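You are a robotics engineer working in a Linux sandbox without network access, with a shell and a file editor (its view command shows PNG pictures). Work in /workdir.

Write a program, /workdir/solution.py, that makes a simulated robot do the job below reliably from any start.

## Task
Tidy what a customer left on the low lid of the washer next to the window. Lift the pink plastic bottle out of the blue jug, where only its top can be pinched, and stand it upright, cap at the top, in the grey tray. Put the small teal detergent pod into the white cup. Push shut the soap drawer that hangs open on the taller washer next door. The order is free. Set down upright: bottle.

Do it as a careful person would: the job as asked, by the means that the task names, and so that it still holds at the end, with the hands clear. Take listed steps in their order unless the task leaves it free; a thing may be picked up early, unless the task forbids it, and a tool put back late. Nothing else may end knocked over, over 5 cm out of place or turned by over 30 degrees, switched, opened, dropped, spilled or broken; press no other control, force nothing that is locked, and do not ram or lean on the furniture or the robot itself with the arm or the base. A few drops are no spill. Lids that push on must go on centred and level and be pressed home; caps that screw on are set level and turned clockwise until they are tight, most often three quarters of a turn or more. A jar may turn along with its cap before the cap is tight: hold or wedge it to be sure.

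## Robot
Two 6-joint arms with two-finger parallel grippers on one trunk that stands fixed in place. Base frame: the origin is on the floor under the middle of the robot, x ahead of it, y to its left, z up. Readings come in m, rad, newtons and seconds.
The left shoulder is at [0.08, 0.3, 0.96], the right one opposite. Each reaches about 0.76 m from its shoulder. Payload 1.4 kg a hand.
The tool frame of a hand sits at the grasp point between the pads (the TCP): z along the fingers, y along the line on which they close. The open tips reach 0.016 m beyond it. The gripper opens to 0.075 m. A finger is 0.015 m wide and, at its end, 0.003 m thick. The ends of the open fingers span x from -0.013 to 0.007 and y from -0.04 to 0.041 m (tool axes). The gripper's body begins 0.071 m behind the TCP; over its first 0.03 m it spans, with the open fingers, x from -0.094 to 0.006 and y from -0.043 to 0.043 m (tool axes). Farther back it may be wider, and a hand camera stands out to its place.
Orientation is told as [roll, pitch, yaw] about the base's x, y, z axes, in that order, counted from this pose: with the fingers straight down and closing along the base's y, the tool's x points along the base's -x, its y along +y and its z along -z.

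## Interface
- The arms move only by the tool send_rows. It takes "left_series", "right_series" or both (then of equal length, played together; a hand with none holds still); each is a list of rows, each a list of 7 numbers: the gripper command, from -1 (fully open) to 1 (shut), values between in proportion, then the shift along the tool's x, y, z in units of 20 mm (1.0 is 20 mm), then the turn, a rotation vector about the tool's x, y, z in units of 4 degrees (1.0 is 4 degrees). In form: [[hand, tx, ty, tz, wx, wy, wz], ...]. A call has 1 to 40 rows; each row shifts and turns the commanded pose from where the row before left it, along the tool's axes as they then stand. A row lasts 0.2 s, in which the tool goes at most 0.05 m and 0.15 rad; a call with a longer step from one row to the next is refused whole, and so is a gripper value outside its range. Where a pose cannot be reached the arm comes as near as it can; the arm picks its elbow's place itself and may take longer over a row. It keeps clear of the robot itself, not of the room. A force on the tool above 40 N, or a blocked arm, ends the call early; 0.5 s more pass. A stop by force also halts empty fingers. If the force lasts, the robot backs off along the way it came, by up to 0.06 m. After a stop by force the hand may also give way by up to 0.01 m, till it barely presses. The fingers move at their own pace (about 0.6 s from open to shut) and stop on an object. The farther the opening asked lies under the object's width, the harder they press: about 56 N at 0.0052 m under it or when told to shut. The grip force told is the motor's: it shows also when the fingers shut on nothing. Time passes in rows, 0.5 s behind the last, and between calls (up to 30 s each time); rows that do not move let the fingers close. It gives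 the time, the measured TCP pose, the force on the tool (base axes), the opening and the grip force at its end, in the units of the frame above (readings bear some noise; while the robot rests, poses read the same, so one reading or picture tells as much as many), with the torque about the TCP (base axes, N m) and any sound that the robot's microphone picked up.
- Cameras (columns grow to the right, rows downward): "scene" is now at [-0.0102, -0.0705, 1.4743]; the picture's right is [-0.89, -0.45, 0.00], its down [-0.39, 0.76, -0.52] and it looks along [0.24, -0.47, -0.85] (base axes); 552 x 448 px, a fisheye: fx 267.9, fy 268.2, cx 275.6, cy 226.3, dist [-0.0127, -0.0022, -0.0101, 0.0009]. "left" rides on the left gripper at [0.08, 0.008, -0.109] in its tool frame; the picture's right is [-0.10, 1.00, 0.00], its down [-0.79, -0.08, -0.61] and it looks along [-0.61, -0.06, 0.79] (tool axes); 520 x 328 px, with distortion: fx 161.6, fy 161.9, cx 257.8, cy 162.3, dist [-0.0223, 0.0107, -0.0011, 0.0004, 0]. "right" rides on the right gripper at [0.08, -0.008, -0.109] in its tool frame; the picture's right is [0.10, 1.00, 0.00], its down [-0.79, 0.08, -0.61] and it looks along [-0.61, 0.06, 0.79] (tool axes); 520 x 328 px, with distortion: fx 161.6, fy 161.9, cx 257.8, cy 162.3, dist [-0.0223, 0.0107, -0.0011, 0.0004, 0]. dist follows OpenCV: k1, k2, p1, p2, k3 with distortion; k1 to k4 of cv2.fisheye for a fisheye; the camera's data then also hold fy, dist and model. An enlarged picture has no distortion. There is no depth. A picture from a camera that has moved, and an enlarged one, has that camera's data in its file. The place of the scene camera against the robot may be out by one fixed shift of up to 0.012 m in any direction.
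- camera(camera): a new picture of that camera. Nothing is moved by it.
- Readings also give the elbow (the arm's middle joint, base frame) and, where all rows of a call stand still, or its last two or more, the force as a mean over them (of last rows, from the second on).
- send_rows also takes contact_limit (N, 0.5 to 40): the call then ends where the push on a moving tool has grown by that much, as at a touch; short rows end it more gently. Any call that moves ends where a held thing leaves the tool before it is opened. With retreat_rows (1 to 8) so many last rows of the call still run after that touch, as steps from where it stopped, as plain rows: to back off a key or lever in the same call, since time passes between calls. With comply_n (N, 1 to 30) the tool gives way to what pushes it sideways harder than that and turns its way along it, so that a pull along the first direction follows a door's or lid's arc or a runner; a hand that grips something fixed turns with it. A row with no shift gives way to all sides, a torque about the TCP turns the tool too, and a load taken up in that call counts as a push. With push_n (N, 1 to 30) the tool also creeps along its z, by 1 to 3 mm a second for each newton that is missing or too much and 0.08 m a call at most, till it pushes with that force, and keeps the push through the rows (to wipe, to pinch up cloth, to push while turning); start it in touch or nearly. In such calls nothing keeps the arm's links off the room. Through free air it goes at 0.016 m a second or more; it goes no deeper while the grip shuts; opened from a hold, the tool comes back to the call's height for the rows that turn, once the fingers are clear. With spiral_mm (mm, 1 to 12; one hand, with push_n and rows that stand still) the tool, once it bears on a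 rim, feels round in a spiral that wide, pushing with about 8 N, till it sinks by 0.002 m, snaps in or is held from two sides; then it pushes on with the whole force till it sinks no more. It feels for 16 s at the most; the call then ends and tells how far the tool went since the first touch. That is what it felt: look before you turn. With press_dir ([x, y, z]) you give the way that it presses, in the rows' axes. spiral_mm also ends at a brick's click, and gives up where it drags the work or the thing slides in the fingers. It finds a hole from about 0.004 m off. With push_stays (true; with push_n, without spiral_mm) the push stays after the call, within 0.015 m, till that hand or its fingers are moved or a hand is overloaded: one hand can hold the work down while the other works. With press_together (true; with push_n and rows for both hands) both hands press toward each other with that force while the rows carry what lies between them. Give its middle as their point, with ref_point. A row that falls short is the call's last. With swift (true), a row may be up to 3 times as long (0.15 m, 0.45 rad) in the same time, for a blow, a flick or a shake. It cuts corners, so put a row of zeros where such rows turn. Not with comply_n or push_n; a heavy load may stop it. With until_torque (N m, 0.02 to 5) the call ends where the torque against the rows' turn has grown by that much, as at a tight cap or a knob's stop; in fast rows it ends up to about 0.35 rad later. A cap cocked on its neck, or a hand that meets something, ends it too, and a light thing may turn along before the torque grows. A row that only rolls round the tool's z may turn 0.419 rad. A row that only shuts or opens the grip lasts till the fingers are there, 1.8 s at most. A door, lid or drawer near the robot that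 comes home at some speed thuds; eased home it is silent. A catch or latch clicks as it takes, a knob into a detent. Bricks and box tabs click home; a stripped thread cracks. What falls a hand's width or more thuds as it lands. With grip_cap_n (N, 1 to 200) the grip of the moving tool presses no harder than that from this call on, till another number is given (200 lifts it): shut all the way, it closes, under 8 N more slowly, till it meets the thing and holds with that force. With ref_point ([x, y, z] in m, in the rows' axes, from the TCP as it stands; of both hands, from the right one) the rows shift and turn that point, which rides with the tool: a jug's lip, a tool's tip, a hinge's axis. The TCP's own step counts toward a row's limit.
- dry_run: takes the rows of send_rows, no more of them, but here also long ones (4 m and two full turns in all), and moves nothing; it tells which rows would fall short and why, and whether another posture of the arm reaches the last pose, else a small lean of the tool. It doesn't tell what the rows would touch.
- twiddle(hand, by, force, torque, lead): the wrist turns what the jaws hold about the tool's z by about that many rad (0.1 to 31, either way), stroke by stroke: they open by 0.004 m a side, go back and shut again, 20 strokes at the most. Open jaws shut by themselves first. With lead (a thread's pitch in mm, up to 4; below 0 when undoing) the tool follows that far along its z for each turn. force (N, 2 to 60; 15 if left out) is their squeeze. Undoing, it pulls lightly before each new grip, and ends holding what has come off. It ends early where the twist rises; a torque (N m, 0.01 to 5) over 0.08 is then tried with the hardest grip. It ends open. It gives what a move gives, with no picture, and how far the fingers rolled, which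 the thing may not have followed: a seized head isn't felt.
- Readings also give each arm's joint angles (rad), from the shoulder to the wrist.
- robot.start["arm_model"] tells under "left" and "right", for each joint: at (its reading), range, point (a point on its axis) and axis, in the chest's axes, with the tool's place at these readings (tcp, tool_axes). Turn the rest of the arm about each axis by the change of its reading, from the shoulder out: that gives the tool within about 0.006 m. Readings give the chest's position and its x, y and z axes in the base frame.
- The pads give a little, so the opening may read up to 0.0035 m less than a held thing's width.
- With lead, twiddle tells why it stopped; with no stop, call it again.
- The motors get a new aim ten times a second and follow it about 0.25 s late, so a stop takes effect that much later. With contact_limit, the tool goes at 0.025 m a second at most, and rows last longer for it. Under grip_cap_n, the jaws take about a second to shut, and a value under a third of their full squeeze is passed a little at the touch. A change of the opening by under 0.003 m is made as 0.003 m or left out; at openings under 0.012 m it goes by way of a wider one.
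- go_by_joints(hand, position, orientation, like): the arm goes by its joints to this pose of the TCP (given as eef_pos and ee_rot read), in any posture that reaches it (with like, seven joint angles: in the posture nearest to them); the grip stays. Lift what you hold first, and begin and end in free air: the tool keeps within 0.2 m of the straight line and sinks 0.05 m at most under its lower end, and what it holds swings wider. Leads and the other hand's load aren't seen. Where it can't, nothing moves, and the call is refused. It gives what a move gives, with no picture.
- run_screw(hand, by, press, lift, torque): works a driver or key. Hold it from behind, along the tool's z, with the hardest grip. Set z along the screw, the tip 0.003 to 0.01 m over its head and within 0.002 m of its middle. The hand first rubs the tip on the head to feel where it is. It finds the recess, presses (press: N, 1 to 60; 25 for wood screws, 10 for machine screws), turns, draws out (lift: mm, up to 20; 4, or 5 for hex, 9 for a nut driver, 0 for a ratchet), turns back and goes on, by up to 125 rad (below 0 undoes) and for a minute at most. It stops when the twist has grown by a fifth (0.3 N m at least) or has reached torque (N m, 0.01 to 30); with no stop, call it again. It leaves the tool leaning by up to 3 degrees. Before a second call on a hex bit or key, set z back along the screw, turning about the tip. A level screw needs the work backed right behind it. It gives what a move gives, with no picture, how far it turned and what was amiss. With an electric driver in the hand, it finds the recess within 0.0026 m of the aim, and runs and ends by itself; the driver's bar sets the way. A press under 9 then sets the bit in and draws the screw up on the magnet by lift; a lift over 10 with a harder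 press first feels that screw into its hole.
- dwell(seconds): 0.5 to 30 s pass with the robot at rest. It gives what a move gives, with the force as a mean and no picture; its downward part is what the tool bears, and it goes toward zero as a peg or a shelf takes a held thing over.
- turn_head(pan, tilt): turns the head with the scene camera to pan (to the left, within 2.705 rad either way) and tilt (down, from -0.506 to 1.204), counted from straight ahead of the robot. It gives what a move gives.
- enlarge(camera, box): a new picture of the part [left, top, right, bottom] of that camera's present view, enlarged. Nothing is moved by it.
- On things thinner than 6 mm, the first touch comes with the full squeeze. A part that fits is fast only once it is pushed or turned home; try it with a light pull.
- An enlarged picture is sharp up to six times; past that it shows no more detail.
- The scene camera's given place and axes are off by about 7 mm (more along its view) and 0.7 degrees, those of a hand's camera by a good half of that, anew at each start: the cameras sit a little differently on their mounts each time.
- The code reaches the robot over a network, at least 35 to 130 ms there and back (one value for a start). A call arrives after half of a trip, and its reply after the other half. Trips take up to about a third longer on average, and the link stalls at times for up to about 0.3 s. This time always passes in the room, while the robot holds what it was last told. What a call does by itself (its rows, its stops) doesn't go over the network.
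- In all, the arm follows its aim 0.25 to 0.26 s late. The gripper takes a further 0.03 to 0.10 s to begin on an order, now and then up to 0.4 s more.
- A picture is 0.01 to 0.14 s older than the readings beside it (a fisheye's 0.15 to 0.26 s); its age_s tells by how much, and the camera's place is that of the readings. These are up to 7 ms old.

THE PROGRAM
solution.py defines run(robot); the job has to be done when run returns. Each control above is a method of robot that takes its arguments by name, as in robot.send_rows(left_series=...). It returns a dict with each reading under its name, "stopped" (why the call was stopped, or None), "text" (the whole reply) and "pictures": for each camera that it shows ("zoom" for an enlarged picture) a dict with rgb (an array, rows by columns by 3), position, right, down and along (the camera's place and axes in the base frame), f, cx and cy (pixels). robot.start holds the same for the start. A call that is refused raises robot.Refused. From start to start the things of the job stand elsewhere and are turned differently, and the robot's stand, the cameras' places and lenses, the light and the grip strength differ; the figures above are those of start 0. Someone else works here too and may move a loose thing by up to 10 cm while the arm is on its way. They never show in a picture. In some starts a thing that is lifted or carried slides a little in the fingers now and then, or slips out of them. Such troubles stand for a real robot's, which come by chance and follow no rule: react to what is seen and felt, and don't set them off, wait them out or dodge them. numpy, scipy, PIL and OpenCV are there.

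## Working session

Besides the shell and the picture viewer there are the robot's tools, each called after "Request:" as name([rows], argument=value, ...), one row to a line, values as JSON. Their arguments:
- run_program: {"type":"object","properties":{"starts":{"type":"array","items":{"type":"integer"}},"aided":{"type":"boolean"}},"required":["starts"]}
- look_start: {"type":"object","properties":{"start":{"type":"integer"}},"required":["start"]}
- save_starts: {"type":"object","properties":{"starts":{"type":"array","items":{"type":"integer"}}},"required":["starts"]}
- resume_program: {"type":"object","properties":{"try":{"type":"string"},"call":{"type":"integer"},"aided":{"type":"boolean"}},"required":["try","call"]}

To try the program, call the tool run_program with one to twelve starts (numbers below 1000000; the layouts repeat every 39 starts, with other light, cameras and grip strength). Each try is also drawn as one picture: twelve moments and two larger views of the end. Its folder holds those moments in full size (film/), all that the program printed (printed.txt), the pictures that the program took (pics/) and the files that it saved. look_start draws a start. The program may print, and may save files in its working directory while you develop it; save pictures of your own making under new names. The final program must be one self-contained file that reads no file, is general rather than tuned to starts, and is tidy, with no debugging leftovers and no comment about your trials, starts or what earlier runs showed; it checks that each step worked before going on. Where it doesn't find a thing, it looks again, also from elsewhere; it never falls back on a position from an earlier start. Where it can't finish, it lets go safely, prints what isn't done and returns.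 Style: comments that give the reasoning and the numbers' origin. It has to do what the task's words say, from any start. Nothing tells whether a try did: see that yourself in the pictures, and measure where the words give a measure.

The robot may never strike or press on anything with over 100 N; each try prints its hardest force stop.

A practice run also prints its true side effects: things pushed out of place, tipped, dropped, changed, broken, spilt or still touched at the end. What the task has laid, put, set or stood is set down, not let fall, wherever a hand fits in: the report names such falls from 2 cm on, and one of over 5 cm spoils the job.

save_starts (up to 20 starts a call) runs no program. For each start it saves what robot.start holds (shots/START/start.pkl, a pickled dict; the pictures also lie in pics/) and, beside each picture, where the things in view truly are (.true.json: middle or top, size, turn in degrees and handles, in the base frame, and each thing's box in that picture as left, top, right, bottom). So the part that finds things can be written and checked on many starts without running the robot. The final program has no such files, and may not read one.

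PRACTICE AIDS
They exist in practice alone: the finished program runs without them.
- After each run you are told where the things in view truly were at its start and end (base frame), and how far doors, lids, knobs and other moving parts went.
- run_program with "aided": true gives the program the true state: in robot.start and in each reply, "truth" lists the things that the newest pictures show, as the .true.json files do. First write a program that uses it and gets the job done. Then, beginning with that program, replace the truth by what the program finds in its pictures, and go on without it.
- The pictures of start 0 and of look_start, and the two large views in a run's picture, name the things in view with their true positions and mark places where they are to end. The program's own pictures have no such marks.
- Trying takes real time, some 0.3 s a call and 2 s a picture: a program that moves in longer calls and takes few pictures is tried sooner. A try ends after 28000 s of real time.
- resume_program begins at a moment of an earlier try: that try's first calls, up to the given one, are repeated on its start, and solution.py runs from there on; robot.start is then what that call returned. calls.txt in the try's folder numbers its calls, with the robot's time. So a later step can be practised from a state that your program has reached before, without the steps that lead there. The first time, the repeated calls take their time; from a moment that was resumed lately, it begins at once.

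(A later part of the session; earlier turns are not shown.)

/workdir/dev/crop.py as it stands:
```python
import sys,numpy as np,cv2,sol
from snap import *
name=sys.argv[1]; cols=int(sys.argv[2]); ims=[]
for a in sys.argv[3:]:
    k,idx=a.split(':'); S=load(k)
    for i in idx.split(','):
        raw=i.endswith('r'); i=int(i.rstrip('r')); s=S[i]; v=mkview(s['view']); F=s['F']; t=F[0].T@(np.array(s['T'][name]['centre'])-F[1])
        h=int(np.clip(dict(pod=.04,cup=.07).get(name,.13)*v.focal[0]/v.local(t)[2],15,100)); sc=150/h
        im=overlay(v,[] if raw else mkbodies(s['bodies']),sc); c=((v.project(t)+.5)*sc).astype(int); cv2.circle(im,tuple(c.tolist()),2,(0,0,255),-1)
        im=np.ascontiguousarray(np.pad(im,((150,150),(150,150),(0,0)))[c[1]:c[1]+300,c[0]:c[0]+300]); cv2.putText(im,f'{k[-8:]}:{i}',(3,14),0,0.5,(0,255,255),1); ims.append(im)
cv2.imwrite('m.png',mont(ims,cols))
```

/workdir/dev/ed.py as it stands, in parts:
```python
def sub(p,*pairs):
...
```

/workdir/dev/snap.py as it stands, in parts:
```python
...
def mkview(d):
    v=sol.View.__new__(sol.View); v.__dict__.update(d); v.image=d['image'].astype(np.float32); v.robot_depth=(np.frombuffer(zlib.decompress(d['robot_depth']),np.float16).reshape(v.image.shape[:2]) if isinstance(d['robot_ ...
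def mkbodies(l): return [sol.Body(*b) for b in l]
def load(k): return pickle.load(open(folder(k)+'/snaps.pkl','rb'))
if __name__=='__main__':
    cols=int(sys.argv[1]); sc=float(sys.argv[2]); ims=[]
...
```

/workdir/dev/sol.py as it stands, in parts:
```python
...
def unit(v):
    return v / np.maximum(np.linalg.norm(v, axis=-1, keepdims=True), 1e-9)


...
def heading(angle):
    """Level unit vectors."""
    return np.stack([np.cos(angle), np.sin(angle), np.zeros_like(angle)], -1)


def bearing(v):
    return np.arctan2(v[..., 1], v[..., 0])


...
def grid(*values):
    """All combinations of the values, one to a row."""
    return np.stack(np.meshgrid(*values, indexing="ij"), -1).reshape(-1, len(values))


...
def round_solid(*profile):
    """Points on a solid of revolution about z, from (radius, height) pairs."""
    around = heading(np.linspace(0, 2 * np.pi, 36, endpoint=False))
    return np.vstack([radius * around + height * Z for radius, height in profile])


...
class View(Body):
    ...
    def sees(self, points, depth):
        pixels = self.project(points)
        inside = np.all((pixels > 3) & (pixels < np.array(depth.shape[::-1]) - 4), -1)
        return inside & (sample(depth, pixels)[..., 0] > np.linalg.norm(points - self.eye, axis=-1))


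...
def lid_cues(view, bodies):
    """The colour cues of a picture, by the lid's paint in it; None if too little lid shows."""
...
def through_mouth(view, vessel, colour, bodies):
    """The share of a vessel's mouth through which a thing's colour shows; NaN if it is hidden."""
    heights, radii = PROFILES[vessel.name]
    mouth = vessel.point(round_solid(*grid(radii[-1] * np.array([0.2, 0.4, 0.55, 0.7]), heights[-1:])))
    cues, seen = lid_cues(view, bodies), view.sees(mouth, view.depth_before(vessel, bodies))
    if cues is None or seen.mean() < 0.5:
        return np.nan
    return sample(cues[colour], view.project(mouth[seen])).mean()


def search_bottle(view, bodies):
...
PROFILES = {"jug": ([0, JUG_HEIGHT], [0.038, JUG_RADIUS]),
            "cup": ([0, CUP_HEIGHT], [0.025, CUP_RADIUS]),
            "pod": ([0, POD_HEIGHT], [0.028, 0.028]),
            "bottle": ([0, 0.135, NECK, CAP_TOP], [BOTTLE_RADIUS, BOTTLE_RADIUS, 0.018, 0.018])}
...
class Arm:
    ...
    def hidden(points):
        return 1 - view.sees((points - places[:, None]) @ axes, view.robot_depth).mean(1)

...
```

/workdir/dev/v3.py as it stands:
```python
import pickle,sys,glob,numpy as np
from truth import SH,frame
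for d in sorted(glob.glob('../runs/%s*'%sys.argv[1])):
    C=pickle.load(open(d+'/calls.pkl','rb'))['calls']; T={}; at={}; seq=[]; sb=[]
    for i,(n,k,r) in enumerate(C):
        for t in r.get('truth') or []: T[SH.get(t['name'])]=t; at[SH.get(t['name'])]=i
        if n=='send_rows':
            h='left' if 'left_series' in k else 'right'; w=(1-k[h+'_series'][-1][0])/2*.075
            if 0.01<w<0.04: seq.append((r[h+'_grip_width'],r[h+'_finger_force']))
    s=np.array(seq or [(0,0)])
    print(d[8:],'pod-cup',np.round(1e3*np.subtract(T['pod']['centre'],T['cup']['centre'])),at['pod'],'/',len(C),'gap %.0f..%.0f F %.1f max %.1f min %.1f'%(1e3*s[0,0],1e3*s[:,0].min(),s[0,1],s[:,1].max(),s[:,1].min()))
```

Request:
run_program(starts=[119,122,126,130,139,144,145,151], aided=true)

```text
start 119: the program ran to its end; ended at 269 s after 181 calls; force stops 0; side effects: none; picture: runs/020_start119/film.png
truly, at the start (base frame, m): opened softener bottle middle [0.688, -0.144, 1.008], turned -87.0 degrees; counter catch tray middle [0.633, 0.095, 0.935], turned -77.0 degrees; detergent pod middle [0.689, -0.291, 0.914], turned 57.0 degrees; dosing cup middle [0.605, -0.396, 0.948], turned -33.0 degrees; washer 3 soap drawer middle [0.493, 0.3, 0.794], slid to 0.1 (shut 0.0, open 0.15); washer 3 stop key middle [0.539, 0.429, 0.934], slid to -0.0 (shut 0.0, open 0.003); washer 3 start key middle [0.536, 0.479, 0.934], slid to -0.0 (shut 0.0, open 0.003); washer 4 soap drawer middle [0.625, -0.385, 0.794], slid to 0.0 (shut 0.0, open 0.15); wringer drip jug middle [0.688, -0.144, 0.97], turned -87.0 degrees; lid middle [0.688, -0.144, 1.099], turned -87.0 degrees; washer 4 door middle [0.563, -0.117, 0.572], turned to 0.0 degrees (shut 0.0, open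 92.0); washer 3 door middle [0.532, 0.572, 0.572], turned to 0.0 degrees (shut 0.0, open 112.0)
truly, at the end (base frame, m): opened softener bottle middle [0.629, 0.094, 1.008], turned -67.0 degrees; counter catch tray middle [0.633, 0.095, 0.935], turned -77.0 degrees; dosing cup middle [0.656, -0.407, 0.948], turned -32.0 degrees; washer 3 soap drawer middle [0.593, 0.304, 0.794], slid to -0.0 (shut 0.0, open 0.15); washer 3 start key middle [0.536, 0.479, 0.934], slid to -0.0 (shut 0.0, open 0.003); washer 3 stop key middle [0.539, 0.429, 0.934], slid to -0.0 (shut 0.0, open 0.003); washer 3 rinse key middle [0.529, 0.604, 0.927], slid to -0.0 (shut 0.0, open 0.003); washer 3 cold key middle [0.533, 0.638, 0.959], slid to -0.0 (shut 0.0, open 0.003); washer 3 quick key middle [0.528, 0.638, 0.927], slid to -0.0 (shut 0.0, open 0.003); washer 3 warm key middle [0.531, 0.672, 0.959], slid to -0.0 (shut 0.0, open 0.003); washer 3 gentle key middle [0.526, 0.672, 0.927], slid to -0.0 (shut 0.0, open 0.003); washer 3 hot key middle [0.53, 0.706, 0.959], slid to -0.0 (shut 0.0, open 0.003); washer 3 normal key middle [0.525, 0.706, 0.927], slid to -0.0 (shut 0.0, open 0.003); washer 4 soap drawer middle [0.625, -0.385, 0.794], slid to 0.0 (shut 0.0, open 0.15); wringer drip jug middle [0.683, -0.145, 0.97], turned -87.0 degrees
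truly, parts that move: washer 3 soap drawer slides from 0 (shut) to 150 (open) mm: 100 at the start, -0 to 100 on the way, -0 at the end; washer 3 stop key slides from 0 (shut) to 3 (open) mm: -0 at the start, -0 to -0 on the way, -0 at the end; washer 3 start key slides from 0 (shut) to 3 (open) mm: -0 at the start, -0 to -0 on the way, -0 at the end; washer 4 soap drawer slides from 0 (shut) to 150 (open) mm: 0 at the start, 0 to 0 on the way, 0 at the end; washer 4 door turns from 0 (shut) to 92 (open) degrees: 0 at the start, 0 to 0 on the way, 0 at the end; washer 3 door turns from 0 (shut) to 112 (open) degrees: 0 at the start, 0 to 0 on the way, 0 at the end; washer 3 rinse key slides from 0 (shut) to 3 (open) mm: -0 at the start, -0 to -0 on the way, -0 at the end; washer 3 cold key slides from 0 (shut) to 3 (open) mm: -0 at the start, -0 to -0 on the way, -0 at the end
Looking again: the pod slipped out of the fingers.
Looking again: not found: cup.
All done.

start 122: the program ran to its end; ended at 266 s after 170 calls; force stops 0; side effects: none; picture: runs/020_start122/film.png
truly, at the start (base frame, m): opened softener bottle middle [0.72, -0.093, 1.008], turned -90.0 degrees; counter catch tray middle [0.698, 0.069, 0.935], turned -100.0 degrees; detergent pod middle [0.627, -0.078, 0.914], turned -161.0 degrees; dosing cup middle [0.672, -0.281, 0.948], turned 112.0 degrees; washer 3 soap drawer middle [0.509, 0.245, 0.794], slid to 0.1 (shut 0.0, open 0.15); washer 3 stop key middle [0.56, 0.372, 0.934], slid to -0.0 (shut 0.0, open 0.003); washer 3 start key middle [0.56, 0.422, 0.934], slid to -0.0 (shut 0.0, open 0.003); washer 4 soap drawer middle [0.609, -0.445, 0.794], slid to 0.0 (shut 0.0, open 0.15); washer 3 rinse key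 middle [0.559, 0.547, 0.927], slid to -0.0 (shut 0.0, open 0.003); washer 3 quick key middle [0.559, 0.581, 0.927], slid to -0.0 (shut 0.0, open 0.003); washer 3 cold key middle [0.564, 0.581, 0.959], slid to -0.0 (shut 0.0, open 0.003); washer 3 gentle key middle [0.559, 0.615, 0.927], slid to -0.0 (shut 0.0, open 0.003); washer 4 door middle [0.56, -0.175, 0.572], turned to 0.0 degrees (shut 0.0, open 92.0); wringer drip jug middle [0.72, -0.093, 0.97], turned -90.0 degrees; washer 3 door middle [0.559, 0.515, 0.572], turned to 0.0 degrees (shut 0.0, open 112.0); lid middle [0.72, -0.093, 1.099], turned -90.0 degrees
truly, at the end (base frame, m): opened softener bottle middle [0.674, 0.068, 1.008], turned -76.0 degrees; counter catch tray middle [0.698, 0.069, 0.935], turned -100.0 degrees; dosing cup middle [0.676, -0.279, 0.948], turned 113.0 degrees; washer 3 soap drawer middle [0.609, 0.245, 0.794], slid to -0.0 (shut 0.0, open 0.15); washer 3 rinse key middle [0.559, 0.547, 0.927], slid to -0.0 (shut 0.0, open 0.003); washer 3 start key middle [0.56, 0.422, 0.934], slid to -0.0 (shut 0.0, open 0.003); washer 3 cold key middle [0.564, 0.581, 0.959], slid to -0.0 (shut 0.0, open 0.003); washer 3 quick key middle [0.559, 0.581, 0.927], slid to -0.0 (shut 0.0, open 0.003); washer 3 stop key middle [0.56, 0.372, 0.934], slid to -0.0 (shut 0.0, open 0.003); washer 3 warm key middle [0.564, 0.615, 0.959], slid to -0.0 (shut 0.0, open 0.003); washer 3 gentle key middle [0.559, 0.615, 0.927], slid to -0.0 (shut 0.0, open 0.003); washer 3 hot key middle [0.564, 0.649, 0.959], slid to -0.0 (shut 0.0, open 0.003); washer 3 normal key middle [0.559, 0.649, 0.927], slid to -0.0 (shut 0.0, open 0.003); washer 4 soap drawer middle [0.609, -0.445, 0.794], slid to 0.0 (shut 0.0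, open 0.15); washer 3 vault lock middle [0.593, 0.762, 0.93], turned to 0.0 degrees (shut 0.0, open 90.0)
truly, parts that move: washer 3 soap drawer slides from 0 (shut) to 150 (open) mm: 100 at the start, -0 to 100 on the way, -0 at the end; washer 3 stop key slides from 0 (shut) to 3 (open) mm: -0 at the start, -0 to -0 on the way, -0 at the end; washer 3 start key slides from 0 (shut) to 3 (open) mm: -0 at the start, -0 to -0 on the way, -0 at the end; washer 4 soap drawer slides from 0 (shut) to 150 (open) mm: 0 at the start, 0 to 0 on the way, 0 at the end; washer 3 rinse key slides from 0 (shut) to 3 (open) mm: -0 at the start, -0 to -0 on the way, -0 at the end; washer 3 quick key slides from 0 (shut) to 3 (open) mm: -0 at the start, -0 to -0 on the way, -0 at the end; washer 3 cold key slides from 0 (shut) to 3 (open) mm: -0 at the start, -0 to -0 on the way, -0 at the end; washer 3 gentle key slides from 0 (shut) to 3 (open) mm: -0 at the start, -0 to -0 on the way, -0 at the end
Looking again: the pod slipped out of the fingers.
All done.

start 126: the program ran to its end; ended at 269 s after 190 calls; force stops 0; side effects: none; picture: runs/020_start126/film.png
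truly, at the start (base frame, m): opened softener bottle middle [0.706, -0.13, 1.008], turned -92.0 degrees; counter catch tray middle [0.675, 0.064, 0.935], turned -114.0 degrees; detergent pod middle [0.611, -0.241, 0.914], turned -65.0 degrees; dosing cup middle [0.754, -0.371, 0.948], turned 172.0 degrees; washer 3 soap drawer middle [0.546, 0.247, 0.794], slid to 0.1 (shut 0.0, open 0.15); washer 3 start key middle [0.603, 0.423, 0.934], slid to -0.0 (shut 0.0, open 0.003); washer 4 soap drawer middle [0.62, -0.446, 0.794], slid to 0.0 (shut 0.0, open 0.15); washer 3 rinse key middle [0.607, 0.548, 0.927], slid to -0.0 (shut 0.0, open 0.003); washer 3 quick key middle [0.608, 0.582, 0.927], slid to -0.0 (shut 0.0, open 0.003); wringer drip jug middle [0.706, -0.13, 0.97], turned -92.0 degrees; washer 3 gentle key middle [0.609, 0.616, 0.927], slid to -0.0 (shut 0.0, open 0.003); washer 4 door middle [0.581, -0.174, 0.572], turned to 0.0 degrees (shut 0.0, open 92.0); lid middle [0.706, -0.13, 1.099], turned -92.0 degrees; washer 3 door middle [0.606, 0.516, 0.572], turned to 0.0 degrees (shut 0.0, open 112.0)
truly, at the end (base frame, m): opened softener bottle middle [0.657, 0.072, 1.008], turned -74.0 degrees; counter catch tray middle [0.675, 0.064, 0.935], turned -114.0 degrees; detergent pod middle [0.762, -0.372, 0.929]; dosing cup middle [0.758, -0.372, 0.948], turned 172.0 degrees; washer 3 soap drawer middle [0.646, 0.244, 0.794], slid to -0.0 (shut 0.0, open 0.15); washer 3 start key middle [0.603, 0.423, 0.934], slid to -0.0 (shut 0.0, open 0.003); washer 3 rinse key middle [0.607, 0.548, 0.927], slid to -0.0 (shut 0.0, open 0.003); washer 3 cold key middle [0.613, 0.582, 0.959], slid to -0.0 (shut 0.0, open 0.003); washer 3 quick key middle [0.608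, 0.582, 0.927], slid to -0.0 (shut 0.0, open 0.003); washer 3 stop key middle [0.602, 0.373, 0.934], slid to -0.0 (shut 0.0, open 0.003); washer 4 soap drawer middle [0.62, -0.446, 0.794], slid to 0.0 (shut 0.0, open 0.15); washer 3 warm key middle [0.614, 0.616, 0.959], slid to -0.0 (shut 0.0, open 0.003); washer 3 gentle key middle [0.609, 0.616, 0.927], slid to -0.0 (shut 0.0, open 0.003); washer 3 hot key middle [0.616, 0.65, 0.959], slid to -0.0 (shut 0.0, open 0.003); washer 3 normal key middle [0.611, 0.65, 0.927], slid to -0.0 (shut 0.0, open 0.003)
truly, parts that move: washer 3 soap drawer slides from 0 (shut) to 150 (open) mm: 100 at the start, -0 to 100 on the way, -0 at the end; washer 3 start key slides from 0 (shut) to 3 (open) mm: -0 at the start, -0 to -0 on the way, -0 at the end; washer 4 soap drawer slides from 0 (shut) to 150 (open) mm: 0 at the start, 0 to 0 on the way, 0 at the end; washer 3 rinse key slides from 0 (shut) to 3 (open) mm: -0 at the start, -0 to -0 on the way, -0 at the end; washer 3 quick key slides from 0 (shut) to 3 (open) mm: -0 at the start, -0 to -0 on the way, -0 at the end; washer 3 gentle key slides from 0 (shut) to 3 (open) mm: -0 at the start, -0 to -0 on the way, -0 at the end; washer 4 door turns from 0 (shut) to 92 (open) degrees: 0 at the start, 0 to 0 on the way, 0 at the end; washer 3 door turns from 0 (shut) to 112 (open) degrees: 0 at the start, 0 to 0 on the way, 0 at the end
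Looking again: the bottle slipped out of the fingers.
All done.

start 130: the program ran to its end; ended at 218 s after 142 calls; force stops 0; side effects: none; picture: runs/020_start130/film.png
truly, at the start (base frame, m): opened softener bottle middle [0.687, -0.116, 1.008], turned -90.0 degrees; counter catch tray middle [0.704, 0.079, 0.935], turned -23.0 degrees; detergent pod middle [0.6, -0.189, 0.914], turned -23.0 degrees; dosing cup middle [0.693, -0.394, 0.948], turned 34.0 degrees; washer 3 soap drawer middle [0.513, 0.281, 0.794], slid to 0.1 (shut 0.0, open 0.15); washer 3 stop key middle [0.564, 0.409, 0.934], slid to -0.0 (shut 0.0, open 0.003); washer 3 start key middle [0.564, 0.459, 0.934], slid to -0.0 (shut 0.0, open 0.003); washer 4 soap drawer middle [0.614, -0.408, 0.794], slid to 0.0 (shut 0.0, open 0.15); washer 3 rinse key middle [0.563, 0.584, 0.927], slid to -0.0 (shut 0.0, open 0.003); wringer drip jug middle [0.687, -0.116, 0.97], turned -90.0 degrees; washer 3 quick key middle [0.563, 0.618, 0.927], slid to -0.0 (shut 0.0, open 0.003); washer 4 door middle [0.564, -0.138, 0.572], turned to 0.0 degrees (shut 0.0, open 92.0); washer 3 warm key middle [0.568, 0.652, 0.959], slid to -0.0 (shut 0.0, open 0.003); lid middle [0.687, -0.116, 1.099], turned -90.0 degrees; washer 3 hot key middle [0.568, 0.686, 0.959], slid to -0.0 (shut 0.0, open 0.003); washer 3 door middle [0.564, 0.552, 0.572], turned to 0.0 degrees (shut 0.0, open 112.0)
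truly, at the end (base frame, m): opened softener bottle middle [0.69, 0.052, 1.008], turned -78.0 degrees; counter catch tray middle [0.704, 0.079, 0.935], turned -23.0 degrees; detergent pod middle [0.686, -0.389, 0.93]; dosing cup middle [0.687, -0.39, 0.948], turned 35.0 degrees; washer 3 soap drawer middle [0.613, 0.282, 0.794], slid to -0.0 (shut 0.0, open 0.15); washer 3 start key middle [0.564, 0.459, 0.934], slid to -0.0 (shut 0.0, open 0.003); washer 3 stop key middle [0.564, 0.409, 0.934], slid to -0.0 (shut 0.0, open 0.003); washer 3 rinse key middle [0.563, 0.584, 0.927], slid to -0.0 (shut 0.0, open 0.003); washer 3 cold key middle [0.568, 0.618, 0.959], slid to -0.0 (shut 0.0, open 0.003); washer 3 quick key middle [0.563, 0.618, 0.927], slid to -0.0 (shut 0.0, open 0.003); washer 3 warm key middle [0.568, 0.652, 0.959], slid to -0.0 (shut 0.0, open 0.003); washer 3 gentle key middle [0.563, 0.652, 0.927], slid to -0.0 (shut 0.0, open 0.003); washer 3 hot key middle [0.568, 0.686, 0.959], slid to -0.0 (shut 0.0, open 0.003); washer 3 normal key middle [0.563, 0.686, 0.927], slid to -0.0 (shut 0.0, open 0.003); washer 4 soap drawer middle [0.614, -0.408, 0.794], slid to 0.0 (shut 0.0, open 0.15)
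truly, parts that move: washer 3 soap drawer slides from 0 (shut) to 150 (open) mm: 100 at the start, -0 to 100 on the way, -0 at the end; washer 3 stop key slides from 0 (shut) to 3 (open) mm: -0 at the start, -0 to -0 on the way, -0 at the end; washer 3 start key slides from 0 (shut) to 3 (open) mm: -0 at the start, -0 to -0 on the way, -0 at the end; washer 4 soap drawer slides from 0 (shut) to 150 (open) mm: 0 at the start, 0 to 0 on the way, 0 at the end; washer 3 rinse key slides from 0 (shut) to 3 (open) mm: -0 at the start, -0 to -0 on the way, -0 at the end; washer 3 quick key slides from 0 (shut) to 3 (open) mm: -0 at the start, -0 to -0 on the way, -0 at the end; washer 4 door turns from 0 (shut) to 92 (open) degrees: 0 at the start, 0 to 0 on the way, 0 at the end; washer 3 warm key slides from 0 (shut) to 3 (open) mm: -0 at the start, -0 to -0 on the way, -0 at the end
Looking again: the bottle slipped out of the fingers.
All done.

start 139: the program ran to its end; ended at 475 s after 238 calls; force stops 0; side effects: none; picture: runs/020_start139/film.png
truly, at the start (base frame, m): opened softener bottle middle [0.756, -0.194, 1.008], turned -89.0 degrees; counter catch tray middle [0.739, -0.024, 0.935], turned -98.0 degrees; detergent pod middle [0.646, -0.346, 0.914], turned -66.0 degrees; dosing cup middle [0.776, -0.379, 0.948], turned -112.0 degrees; washer 3 soap drawer middle [0.576, 0.313, 0.794], slid to 0.1 (shut 0.0, open 0.15); washer 3 stop key middle [0.626, 0.441, 0.934], slid to -0.0 (shut 0.0, open 0.003); washer 3 start key middle [0.625, 0.491, 0.934], slid to -0.0 (shut 0.0, open 0.003); washer 4 soap drawer middle [0.685, -0.376, 0.794], slid to 0.0 (shut 0.0, open 0.15); wringer drip jug middle [0.756, -0.194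, 0.97], turned -89.0 degrees; washer 3 rinse key middle [0.622, 0.616, 0.927], slid to -0.0 (shut 0.0, open 0.003); washer 3 quick key middle [0.622, 0.65, 0.927], slid to -0.0 (shut 0.0, open 0.003); lid middle [0.756, -0.194, 1.099], turned -89.0 degrees; washer 4 door middle [0.632, -0.106, 0.572], turned to 0.0 degrees (shut 0.0, open 92.0)
truly, at the end (base frame, m): opened softener bottle middle [0.703, -0.026, 1.008], turned -79.0 degrees; counter catch tray middle [0.739, -0.024, 0.935], turned -98.0 degrees; dosing cup middle [0.772, -0.378, 0.948], turned -110.0 degrees; washer 3 soap drawer middle [0.676, 0.314, 0.794], slid to -0.0 (shut 0.0, open 0.15); washer 3 start key middle [0.625, 0.491, 0.934], slid to -0.0 (shut 0.0, open 0.003); washer 3 rinse key middle [0.622, 0.616, 0.927], slid to -0.0 (shut 0.0, open 0.003); washer 3 cold key middle [0.627, 0.65, 0.959], slid to -0.0 (shut 0.0, open 0.003); washer 3 quick key middle [0.622, 0.65, 0.927], slid to -0.0 (shut 0.0, open 0.003); washer 4 soap drawer middle [0.685, -0.376, 0.794], slid to 0.0 (shut 0.0, open 0.15); washer 3 warm key middle [0.627, 0.684, 0.959], slid to -0.0 (shut 0.0, open 0.003); washer 3 gentle key middle [0.622, 0.684, 0.927], slid to -0.0 (shut 0.0, open 0.003); washer 3 hot key middle [0.626, 0.718, 0.959], slid to -0.0 (shut 0.0, open 0.003); washer 3 normal key middle [0.621, 0.718, 0.927], slid to -0.0 (shut 0.0, open 0.003)
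truly, parts that move: washer 3 soap drawer slides from 0 (shut) to 150 (open) mm: 100 at the start, -0 to 100 on the way, -0 at the end; washer 3 stop key slides from 0 (shut) to 3 (open) mm: -0 at the start, -0 to -0 on the way, -0 at the end; washer 3 start key slides from 0 (shut) to 3 (open) mm: -0 at the start, -0 to -0 on the way, -0 at the end; washer 4 soap drawer slides from 0 (shut) to 150 (open) mm: 0 at the start, 0 to 0 on the way, 0 at the end; washer 3 rinse key slides from 0 (shut) to 3 (open) mm: -0 at the start, -0 to -0 on the way, -0 at the end; washer 3 quick key slides from 0 (shut) to 3 (open) mm: -0 at the start, -0 to -0 on the way, -0 at the end; washer 4 door turns from 0 (shut) to 92 (open) degrees: 0 at the start, 0 to 0 on the way, 0 at the end; washer 3 cold key slides from 0 (shut) to 3 (open) mm: -0 at the start, -0 to -0 on the way, -0 at the end
Looking again: the bottle slipped out of the fingers.
Looking again: not found: pod.
All done.

start 144: the program ran to its end; ended at 198 s after 124 calls; force stops 0; side effects: none; picture: runs/020_start144/film.png
truly, at the start (base frame, m): opened softener bottle middle [0.657, -0.333, 1.008], turned -96.0 degrees; counter catch tray middle [0.629, -0.079, 0.935], turned -162.0 degrees; detergent pod middle [0.55, -0.439, 0.914], turned 67.0 degrees; dosing cup middle [0.603, -0.545, 0.948], turned -73.0 degrees; washer 3 soap drawer middle [0.539, 0.187, 0.794], slid to 0.1 (shut 0.0, open 0.15); wringer drip jug middle [0.657, -0.333, 0.97], turned -96.0 degrees; washer 4 soap drawer middle [0.563, -0.51, 0.794], slid to 0.0 (shut 0.0, open 0.15); washer 3 rinse key middle [0.622, 0.482, 0.927], slid to -0.0 (shut 0.0, open 0.003); washer 3 quick key middle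 [0.625, 0.516, 0.927], slid to -0.0 (shut 0.0, open 0.003); washer 3 cold key middle [0.63, 0.516, 0.959], slid to -0.0 (shut 0.0, open 0.003); lid middle [0.657, -0.333, 1.099], turned -96.0 degrees; washer 3 gentle key middle [0.629, 0.55, 0.927], slid to -0.0 (shut 0.0, open 0.003); washer 3 warm key middle [0.634, 0.549, 0.959], slid to -0.0 (shut 0.0, open 0.003); washer 4 door middle [0.544, -0.236, 0.572], turned to 0.0 degrees (shut 0.0, open 92.0); washer 3 normal key middle [0.633, 0.584, 0.927], slid to -0.0 (shut 0.0, open 0.003); washer 3 hot key middle [0.638, 0.583, 0.959], slid to -0.0 (shut 0.0, open 0.003)
truly, at the end (base frame, m): opened softener bottle middle [0.687, -0.481, 1.004], turned -110.0 degrees; counter catch tray middle [0.629, -0.079, 0.935], turned -162.0 degrees; detergent pod middle [0.561, -0.439, 0.916]; dosing cup middle [0.603, -0.545, 0.948], turned -73.0 degrees; washer 3 soap drawer middle [0.638, 0.176, 0.794], slid to 0.0 (shut 0.0, open 0.15); washer 3 start key middle [0.609, 0.358, 0.934], slid to -0.0 (shut 0.0, open 0.003); washer 3 rinse key middle [0.622, 0.482, 0.927], slid to -0.0 (shut 0.0, open 0.003); washer 3 stop key middle [0.604, 0.308, 0.934], slid to -0.0 (shut 0.0, open 0.003); washer 3 cold key middle [0.63, 0.516, 0.959], slid to -0.0 (shut 0.0, open 0.003); washer 3 quick key middle [0.625, 0.516, 0.927], slid to -0.0 (shut 0.0, open 0.003); washer 3 warm key middle [0.634, 0.549, 0.959], slid to -0.0 (shut 0.0, open 0.003); washer 3 gentle key middle [0.629, 0.55, 0.927], slid to -0.0 (shut 0.0, open 0.003); washer 4 soap drawer middle [0.563, -0.51, 0.794], slid to 0.0 (shut 0.0, open 0.15); washer 3 hot key middle [0.638, 0.583, 0.959], slid to -0.0 (shut 0.0, open 0.003); washer 3 normal key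 middle [0.633, 0.584, 0.927], slid to -0.0 (shut 0.0, open 0.003); wringer drip jug middle [0.655, -0.333, 0.97], turned -96.0 degrees
truly, parts that move: washer 3 soap drawer slides from 0 (shut) to 150 (open) mm: 100 at the start, 0 to 100 on the way, 0 at the end; washer 4 soap drawer slides from 0 (shut) to 150 (open) mm: 0 at the start, 0 to 0 on the way, 0 at the end; washer 3 rinse key slides from 0 (shut) to 3 (open) mm: -0 at the start, -0 to -0 on the way, -0 at the end; washer 3 quick key slides from 0 (shut) to 3 (open) mm: -0 at the start, -0 to -0 on the way, -0 at the end; washer 3 cold key slides from 0 (shut) to 3 (open) mm: -0 at the start, -0 to -0 on the way, -0 at the end; washer 3 gentle key slides from 0 (shut) to 3 (open) mm: -0 at the start, -0 to -0 on the way, -0 at the end; washer 3 warm key slides from 0 (shut) to 3 (open) mm: -0 at the start, -0 to -0 on the way, -0 at the end; washer 4 door turns from 0 (shut) to 92 (open) degrees: 0 at the start, 0 to 0 on the way, 0 at the end
Looking again: injected.
Looking again: injected.
Not done: put the pod into the cup; stand the bottle in the tray

start 145: the program ran to its end; ended at 422 s after 256 calls; force stops 0; side effects: none; picture: runs/020_start145/film.png
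truly, at the start (base frame, m): opened softener bottle middle [0.699, -0.238, 1.008], turned -95.0 degrees; counter catch tray middle [0.738, -0.062, 0.935], turned 113.0 degrees; detergent pod middle [0.655, -0.346, 0.914], turned 179.0 degrees; dosing cup middle [0.735, -0.413, 0.948], turned -126.0 degrees; washer 3 soap drawer middle [0.562, 0.194, 0.794], slid to 0.1 (shut 0.0, open 0.15); washer 4 soap drawer middle [0.602, -0.502, 0.794], slid to 0.0 (shut 0.0, open 0.15); washer 3 rinse key middle [0.637, 0.491, 0.927], slid to -0.0 (shut 0.0, open 0.003); wringer drip jug middle [0.699, -0.238, 0.97], turned -95.0 degrees; washer 3 quick key middle [0.64, 0.525, 0.927], slid to -0.0 (shut 0.0, open 0.003); washer 3 gentle key middle [0.643, 0.559, 0.927], slid to -0.0 (shut 0.0, open 0.003); washer 4 door middle [0.576, -0.228, 0.572], turned to 0.0 degrees (shut 0.0, open 92.0); lid middle [0.699, -0.238, 1.099], turned -95.0 degrees; washer 3 normal key middle [0.646, 0.593, 0.927], slid to -0.0 (shut 0.0, open 0.003); washer 3 door middle [0.635, 0.459, 0.572], turned to 0.0 degrees (shut 0.0, open 112.0)
truly, at the end (base frame, m): opened softener bottle middle [0.719, -0.07, 1.008], turned -81.0 degrees; counter catch tray middle [0.738, -0.062, 0.935], turned 113.0 degrees; dosing cup middle [0.788, -0.439, 0.948], turned -127.0 degrees; washer 3 soap drawer middle [0.661, 0.186, 0.794], slid to 0.0 (shut 0.0, open 0.15); washer 3 start key middle [0.628, 0.367, 0.934], slid to -0.0 (shut 0.0, open 0.003); washer 3 rinse key middle [0.637, 0.491, 0.927], slid to -0.0 (shut 0.0, open 0.003); washer 3 stop key middle [0.624, 0.317, 0.934], slid to -0.0 (shut 0.0, open 0.003); washer 3 cold key middle [0.646, 0.525, 0.959], slid to -0.0 (shut 0.0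, open 0.003); washer 3 quick key middle [0.64, 0.525, 0.927], slid to -0.0 (shut 0.0, open 0.003); washer 3 warm key middle [0.648, 0.559, 0.959], slid to -0.0 (shut 0.0, open 0.003); washer 3 gentle key middle [0.643, 0.559, 0.927], slid to -0.0 (shut 0.0, open 0.003); washer 3 hot key middle [0.651, 0.593, 0.959], slid to -0.0 (shut 0.0, open 0.003); washer 4 soap drawer middle [0.602, -0.502, 0.794], slid to 0.0 (shut 0.0, open 0.15); washer 3 normal key middle [0.646, 0.593, 0.927], slid to -0.0 (shut 0.0, open 0.003); wringer drip jug middle [0.694, -0.237, 0.97], turned -95.0 degrees
truly, parts that move: washer 3 soap drawer slides from 0 (shut) to 150 (open) mm: 100 at the start, 0 to 100 on the way, 0 at the end; washer 4 soap drawer slides from 0 (shut) to 150 (open) mm: 0 at the start, 0 to 0 on the way, 0 at the end; washer 3 rinse key slides from 0 (shut) to 3 (open) mm: -0 at the start, -0 to -0 on the way, -0 at the end; washer 3 quick key slides from 0 (shut) to 3 (open) mm: -0 at the start, -0 to -0 on the way, -0 at the end; washer 3 gentle key slides from 0 (shut) to 3 (open) mm: -0 at the start, -0 to -0 on the way, -0 at the end; washer 4 door turns from 0 (shut) to 92 (open) degrees: 0 at the start, 0 to 0 on the way, 0 at the end; washer 3 normal key slides from 0 (shut) to 3 (open) mm: -0 at the start, -0 to -0 on the way, -0 at the end; washer 3 door turns from 0 (shut) to 112 (open) degrees: 0 at the start, 0 to 0 on the way, 0 at the end
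Looking again: not found: cup.
Looking again: not found: pod.
Looking again: not found: pod.
Looking again: not found: pod.
Not done: put the pod into the cup

start 151: the program ran to its end; ended at 289 s after 212 calls; force stops 0; side effects: none; picture: runs/020_start151/film.png
truly, at the start (base frame, m): opened softener bottle middle [0.642, -0.209, 1.008], turned -97.0 degrees; counter catch tray middle [0.628, 0.019, 0.935], turned -3.0 degrees; detergent pod middle [0.557, -0.189, 0.914], turned -4.0 degrees; dosing cup middle [0.594, -0.411, 0.948], turned 124.0 degrees; washer 3 soap drawer middle [0.517, 0.217, 0.794], slid to 0.1 (shut 0.0, open 0.15); washer 3 start key middle [0.589, 0.387, 0.934], slid to -0.0 (shut 0.0, open 0.003); washer 4 soap drawer middle [0.536, -0.48, 0.794], slid to 0.0 (shut 0.0, open 0.15); wringer drip jug middle [0.642, -0.209, 0.97], turned -97.0 degrees; washer 3 rinse key middle [0.603, 0.511, 0.927], slid to -0.0 (shut 0.0, open 0.003); washer 3 quick key middle [0.606, 0.545, 0.927], slid to -0.0 (shut 0.0, open 0.003); washer 3 cold key middle [0.612, 0.544, 0.959], slid to -0.0 (shut 0.0, open 0.003); lid middle [0.642, -0.209, 1.099], turned -97.0 degrees; washer 4 door middle [0.519, -0.206, 0.572], turned to 0.0 degrees (shut 0.0, open 92.0); washer 3 gentle key middle [0.61, 0.579, 0.927], slid to -0.0 (shut 0.0, open 0.003); washer 3 warm key middle [0.616, 0.578, 0.959], slid to -0.0 (shut 0.0, open 0.003); washer 3 normal key middle [0.614, 0.612, 0.927], slid to -0.0 (shut 0.0, open 0.003)
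truly, at the end (base frame, m): opened softener bottle middle [0.632, -0.007, 1.008], turned -78.0 degrees; counter catch tray middle [0.628, 0.019, 0.935], turned -3.0 degrees; detergent pod middle [0.588, -0.416, 0.93]; dosing cup middle [0.591, -0.416, 0.948], turned 122.0 degrees; washer 3 soap drawer middle [0.617, 0.205, 0.794], slid to -0.0 (shut 0.0, open 0.15); washer 3 start key middle [0.589, 0.387, 0.934], slid to -0.0 (shut 0.0, open 0.003); washer 3 stop key middle [0.583, 0.337, 0.934], slid to -0.0 (shut 0.0, open 0.003); washer 3 rinse key middle [0.603, 0.511, 0.927], slid to -0.0 (shut 0.0, open 0.003); washer 4 soap drawer middle [0.536, -0.48, 0.794], slid to 0.0 (shut 0.0, open 0.15); washer 3 cold key middle [0.612, 0.544, 0.959], slid to -0.0 (shut 0.0, open 0.003); washer 3 quick key middle [0.606, 0.545, 0.927], slid to -0.0 (shut 0.0, open 0.003); washer 3 warm key middle [0.616, 0.578, 0.959], slid to -0.0 (shut 0.0, open 0.003); washer 3 gentle key middle [0.61, 0.579, 0.927], slid to -0.0 (shut 0.0, open 0.003); washer 3 hot key middle [0.62, 0.612, 0.959], slid to -0.0 (shut 0.0, open 0.003); washer 3 normal key middle [0.614, 0.612, 0.927], slid to -0.0 (shut 0.0, open 0.003)
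truly, parts that move: washer 3 soap drawer slides from 0 (shut) to 150 (open) mm: 100 at the start, -0 to 100 on the way, -0 at the end; washer 3 start key slides from 0 (shut) to 3 (open) mm: -0 at the start, -0 to -0 on the way, -0 at the end; washer 4 soap drawer slides from 0 (shut) to 150 (open) mm: 0 at the start, 0 to 0 on the way, 0 at the end; washer 3 rinse key slides from 0 (shut) to 3 (open) mm: -0 at the start, -0 to -0 on the way, -0 at the end; washer 3 quick key slides from 0 (shut) to 3 (open) mm: -0 at the start, -0 to -0 on the way, -0 at the end; washer 3 cold key slides from 0 (shut) to 3 (open) mm: -0 at the start, -0 to -0 on the way, -0 at the end; washer 4 door turns from 0 (shut) to 92 (open) degrees: 0 at the start, 0 to 0 on the way, 0 at the end; washer 3 gentle key slides from 0 (shut) to 3 (open) mm: -0 at the start, -0 to -0 on the way, -0 at the end
All done.
```

```bash
cd /workdir/dev; mv faults.py faults_off.py; python -W ignore v3.py 020; for s in 139 145; do echo "## $s"; grep -E "==|FAULT|TRUTH|through_mouth|!!" ../runs/020_start$s/log.txt | sed 's/  */ /g' | cut -d' ' -f1-9 | cut -c1-60 | uniq -f2 | head -48 | tr '\n' ';'; echo; done; head -1 ../runs/020_start139/log.txt
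```

```text
020_start119 pod-cup [  4.   0. -19.] 180 / 181 gap 28..20 F 3.1 max 5.1 min 0.0
020_start122 pod-cup [  2.   1. -19.] 169 / 170 gap 27..19 F 2.8 max 3.7 min 0.0
020_start126 pod-cup [  4.   0. -19.] 189 / 190 gap 26..23 F 2.1 max 2.8 min 1.8
020_start130 pod-cup [ -1.   1. -18.] 141 / 142 gap 27..26 F 3.1 max 3.1 min 1.6
020_start139 pod-cup [ -3.   1. -19.] 237 / 238 gap 28..28 F 3.2 max 3.2 min 1.6
020_start144 pod-cup [-42. 106. -32.] 123 / 124 gap 26..26 F 2.9 max 2.9 min 1.8
020_start145 pod-cup [ -3.   0. -18.] 255 / 256 gap 27..26 F 3.6 max 3.7 min 1.9
020_start151 pod-cup [ -3.   0. -18.] 211 / 212 gap 27..26 F 3.6 max 3.6 min 1.6
## 139
 8 14.7 through_mouth pod 0.00 slant 53; 8 14.7 == shut_drawer; 31 67.5 == put_pod_in_cup; 85 132.2 == look_down; 87 138.1 through_mouth pod 0.00 slant 26; 89 147.1 through_mouth pod 0.00 slant 53; 89 147.1 == look_down; 92 154.3 through_mouth pod 0.00 slant 30; 93 154.3 == look_down;103 175.8 through_mouth pod 0.00 slant 53;103 175.8 == look_down;107 191.7 through_mouth pod 0.03 slant 23;107 191.7 == move_bottle;131 223.7 FAULT slip bottle [ 0.1211 -0.088 1.0615];135 226.8 == stand;136 233.5 !! Trouble('the bottle slipped out of the;139 241.1 through_mouth pod 0.00 slant 53;139 241.1 == look_down;141 244.9 through_mouth pod 0.00 slant 58;142 244.9 through_mouth pod 0.00 slant 53;142 244.9 == look_down;150 269.7 through_mouth pod 0.00 slant 53;150 269.7 == look_down;154 285.9 through_mouth pod 0.02 slant 21;154 285.9 == put_pod_in_cup;154 285.9 !! Trouble('not found: pod');156 292.4 through_mouth pod 0.00 slant 53;156 292.4 == look_down;158 299.0 through_mouth pod 0.00 slant 31;159 299.0 == look_down;167 319.0 through_mouth pod 0.00 slant 53;167 319.0 == look_down;171 335.2 through_mouth pod 0.02 slant 21;171 335.2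 == move_bottle;200 370.9 == stand;203 378.4 through_mouth pod 0.00 slant 53;220 411.1 == look_down;223 420.9 through_mouth pod 0.00 slant 30;224 420.9 == look_down;233 444.6 through_mouth pod 0.00 slant 53;233 444.6 == look_down;237 465.6 through_mouth pod 0.06 slant 22;
## 145
 8 15.5 through_mouth pod 0.00 slant 53; 8 15.5 == shut_drawer; 38 73.0 == put_pod_in_cup; 45 86.6 TRUTH cup [ 49. -24. 0.]; 46 87.5 TRUTH cup [ 5. -2. 0.]; 79 127.2 !! Trouble('not found: cup'); 84 137.2 == put_pod_in_cup; 99 157.4 TRUTH cup [-6. 2. 0.] 0;103 162.8 == look_down;105 169.0 through_mouth pod 0.00 slant 26;105 169.0 FAULT mouth;107 176.8 == move_bottle;136 208.5 == stand;162 244.0 == put_pod_in_cup;162 244.0 == press_pod_in;186 276.7 == look_down;189 283.3 through_mouth pod 0.00 slant 29;191 290.4 through_mouth pod 0.00 slant 55;191 290.4 == look_down;193 297.5 through_mouth pod 0.00 slant 39;194 297.5 through_mouth pod 0.00 slant 55;194 297.5 == look_down;205 317.7 through_mouth pod 0.00 slant 26;205 317.7 == put_pod_in_cup;205 317.7 !! Trouble('not found: pod');207 325.0 through_mouth pod 0.00 slant 55;207 325.0 == look_down;210 332.9 through_mouth pod 0.00 slant 37;211 332.9 through_mouth pod 0.00 slant 55;211 332.9 == look_down;222 349.6 through_mouth pod 0.00 slant 26;222 349.6 == put_pod_in_cup;222 349.6 !! Trouble('not found: pod');224 357.1 through_mouth pod 0.00 slant 55;224 357.1 == look_down;227 364.9 through_mouth pod 0.00 slant 37;228 364.9 through_mouth pod 0.00 slant 55;228 364.9 == look_down;239 385.2 through_mouth pod 0.00 slant 26;239 385.2 == put_pod_in_cup;239 385.2 !! Trouble('not found: pod');241 392.1 through_mouth pod 0.00 slant 55;241 392.1 == look_down;244 399.5 through_mouth pod 0.00 slant 38;245 399.5 through_mouth pod 0.00 slant 55;245 399.5 == look_down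;255 415.5 through_mouth pod 0.00 slant 26;
  0    0.0 /workdir/runs/020_start139
```

```bash
cd /workdir/dev; for s in 139 145; do grep -B1 "through_mouth pod.*slant [23]" ../runs/020_start$s/log.txt | grep -o "#[0-9]*" | tr '\n' ' '; echo; done; grep -h "through_mouth pod.*slant [12]\?[0-9]$" ../runs/01[6-9]*/log.txt ../runs/020*/log.txt | awk '{print $7":"$5}' | sort -n | tr '\n' ' '
```

```text
#18 #20 #26 #40 #42 #48 #63 #69 
#22 #42 #50 #52 #58 #66 #68 
7:0.34 12:0.17 12:0.17 12:0.18 12:0.28 12:0.31 12:0.76 13:0.00 13:0.10 13:0.22 13:0.30 14:0.00 14:0.28 14:0.31 15:0.10 15:0.15 15:0.16 16:0.20 17:0.00 17:0.00 17:0.09 17:0.10 17:0.10 17:0.11 18:0.07 18:0.08 18:0.11 18:0.18 18:0.22 18:0.29 18:0.30 19:0.07 19:0.08 19:0.17 20:0.10 20:0.17 20:0.22 20:0.23 21:0.02 21:0.02 21:0.05 21:0.06 22:0.06 23:0.03 26:0.00 26:0.00 26:0.00 26:0.00 26:0.00 26:0.00 26:0.11 29:0.00 
```

```bash
cd /workdir/dev; python -W ignore crop.py cup 5 020_start139:18,18r,26r,48r,69r 020_start145:22,22r,42r,50r,58r; grep -B3 -m2 "through_mouth pod.*slant 26" ../runs/020_start1{39,45}/log.txt | grep travel | cut -c1-150
```

```text
../runs/020_start139/log.txt- 86  138.1   travel right n1 at [ 0.123 -0.249  1.1  ] p71 b0.67 err [-0.5 -2.3 -0.8] lead [1 2 1] F [-3. -0. -2.] gap 0.
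../runs/020_start145/log.txt-104  169.0   travel right n1 at [ 0.166 -0.095  1.167] p71 b0.43 err [-3.6 -1.5  0.7] lead [ 4  1 -1] F [-10.  -2.  -6.] 
../runs/020_start145/log.txt-204  317.7   travel right n2 at [ 0.162 -0.093  1.167] p71 b0.40 err [-0.2 -0.6 -0.2] lead [ 4 -3 -7] F [-9. -1. -4.] gap
```

View /workdir/dev/m.png

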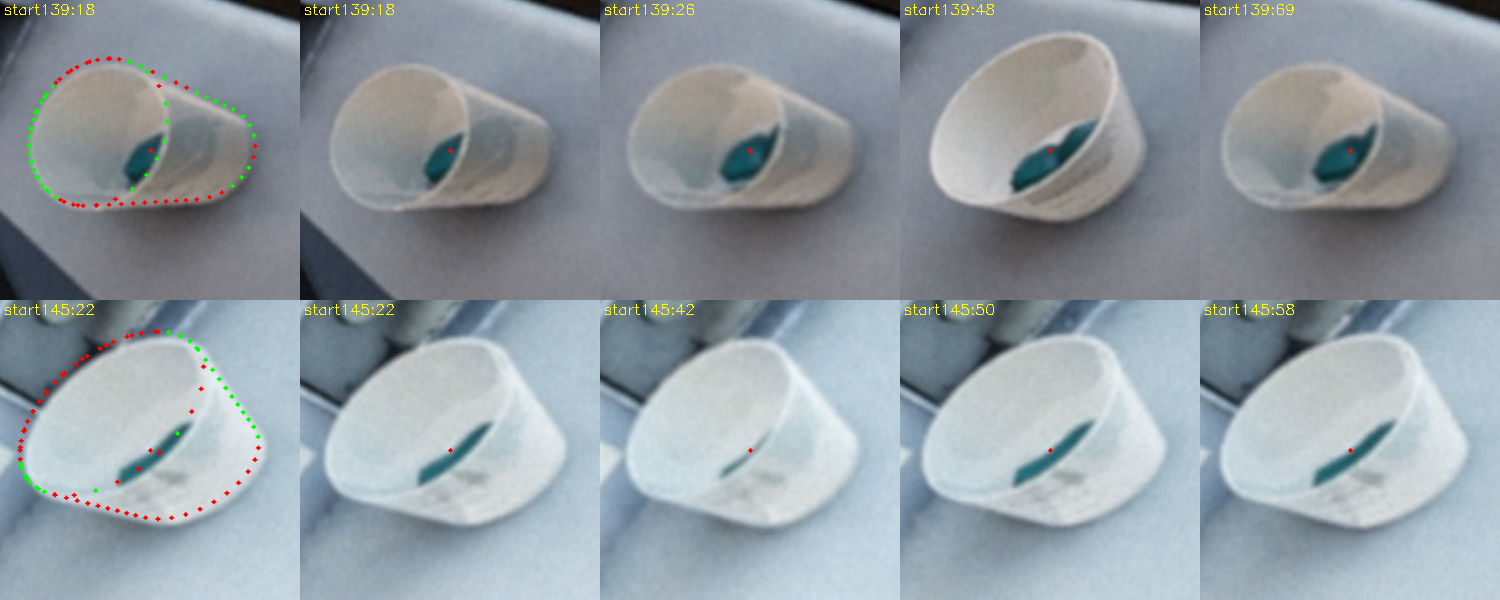

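```bash
cd /workdir/dev; cat > e4.py <<'EOF'
from ed import sub
sub('src/c_vision.py',
('''    """The share of a vessel's mouth''','''    cues, seen = lid_cues(view, bodies), view.sees(mouth'''),
'''    """The share of a vessel's mouth through which a thing's colour shows; NaN if it is hidden.

    What lies deep inside shows at the near rim. The rest of the rim is shunned, for what is behind it.
    """
    heights, radii = PROFILES[vessel.name]
    disc = round_solid(*grid(0.8 * np.sqrt(np.linspace(0.05, 1, 8)), [0]))
    disc += 0.15 * heading(bearing(view.eye - vessel.place))
    mouth = vessel.place + radii[-1] * disc + heights[-1] * Z
''')
EOF
python e4.py; python build.py; cat > x7.py <<'EOF'
import glob,pickle,sys,numpy as np,sol
from sol import *
from snap import mkview,mkbodies
def work(f):
    out=[]
    try: S=pickle.load(open(f,'rb'))
    except Exception: return out
    for i,s in enumerate(S):
        if s['tag']=='lens' or not s.get('F'): continue
        B=mkbodies(s['bodies']); F=s['F']; T={n:F[0].T@(np.array(t['centre'])-F[1]) for n,t in s['T'].items() if n in('cup','pod','jug','bottle')}; v=mkview(s['view'])
        for b in B:
            if b.name in('cup','jug') and b.name not in s['held'] and np.linalg.norm((T[b.name]-b.place)[:2])<.012:
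                n='pod' if b.name=='cup' else 'bottle'
                if n not in T or n in s['held']: continue
                sh=through_mouth(v,b,'pod' if n=='pod' else 'jug',[x for x in B if x.name!=n])
                if sh==sh: out.append((b.name,bool(np.linalg.norm((T[n]-T[b.name])[:2])<.02),float(sh),float(np.degrees(np.arccos(unit(v.eye-b.place)[2]))),f.split('/')[-2]+':%d'%i))
    return out
if __name__=='__main__':
    from multiprocessing import Pool
    sol.sharp_edges=lambda i:None
    R=sum(Pool(2).map(work,sorted(glob.glob('/workdir/runs/01[3-9]*/snaps.pkl')+glob.glob('/workdir/runs/02*/snaps.pkl')),1),[])
    f=lambda L:' '.join('%.3f@%.0f(%s)'%(r[2],r[3],r[4].replace('_start',':')) for r in L)
    E=sorted([r for r in R if r[:2]==('cup',False)],key=lambda r:-r[2]); print('cup empty',len(E),f(E[:8]))
    print('cup full',' '.join('%.0f:%.2f'%(r[3],r[2]) for r in sorted([r for r in R if r[:2]==('cup',True) and r[3]<33],key=lambda r:r[3])))
    E=sorted([r for r in R if r[:2]==('jug',False)],key=lambda r:r[2]); print('jug empty',len(E),f([r for r in E if r[3]<55][:5]))
    E=sorted([r for r in R if r[:2]==('jug',True)],key=lambda r:-r[2]); print('jug full',len(E),f([r for r in E if r[3]<55][:5]),'| any',f(E[:3]))
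EOF
OMP_NUM_THREADS=1 python -W ignore x7.py
```

```text
cup empty 605 0.206@95(019:114:4) 0.172@95(020:130:6) 0.172@96(019:105:5) 0.115@95(019:114:5) 0.104@100(017:47:6) 0.098@96(018:88:6) 0.075@98(018:101:6) 0.063@97(018:101:5)
cup full 7:0.23 9:0.20 10:0.20 11:0.23 12:0.23 12:0.21 12:0.24 12:0.57 13:0.23 13:0.24 13:0.17 13:0.13 14:0.25 14:0.12 14:0.26 15:0.45 15:0.16 15:0.18 16:0.17 16:0.22 17:0.15 17:0.14 17:0.18 17:0.13 17:0.17 17:0.17 17:0.15 17:0.13 18:0.29 18:0.14 18:0.21 18:0.21 18:0.24 18:0.14 18:0.16 18:0.29 18:0.12 19:0.26 19:0.18 19:0.22 19:0.18 19:0.15 19:0.12 20:0.24 20:0.13 20:0.24 20:0.24 21:0.10 21:0.08 21:0.07 22:0.09 22:0.07 23:0.08 26:0.17 26:0.02 26:0.02 26:0.05 26:0.02 26:0.01 26:0.01 29:0.00 30:0.00 30:0.00 31:0.00
jug empty 263 0.554@45(020:119:40) 0.671@20(017:1:55) 0.852@24(020:145:46) 0.861@24(020:145:54) 0.861@24(020:145:62)
jug full 715 0.659@55(014:55:13) 0.606@52(019:93:11) 0.064@52(018:93:11) 0.045@40(019:114:19) 0.038@46(013:2:18) | any 0.994@73(019:114:12) 0.979@93(019:104:6) 0.972@79(014:69:16)
```

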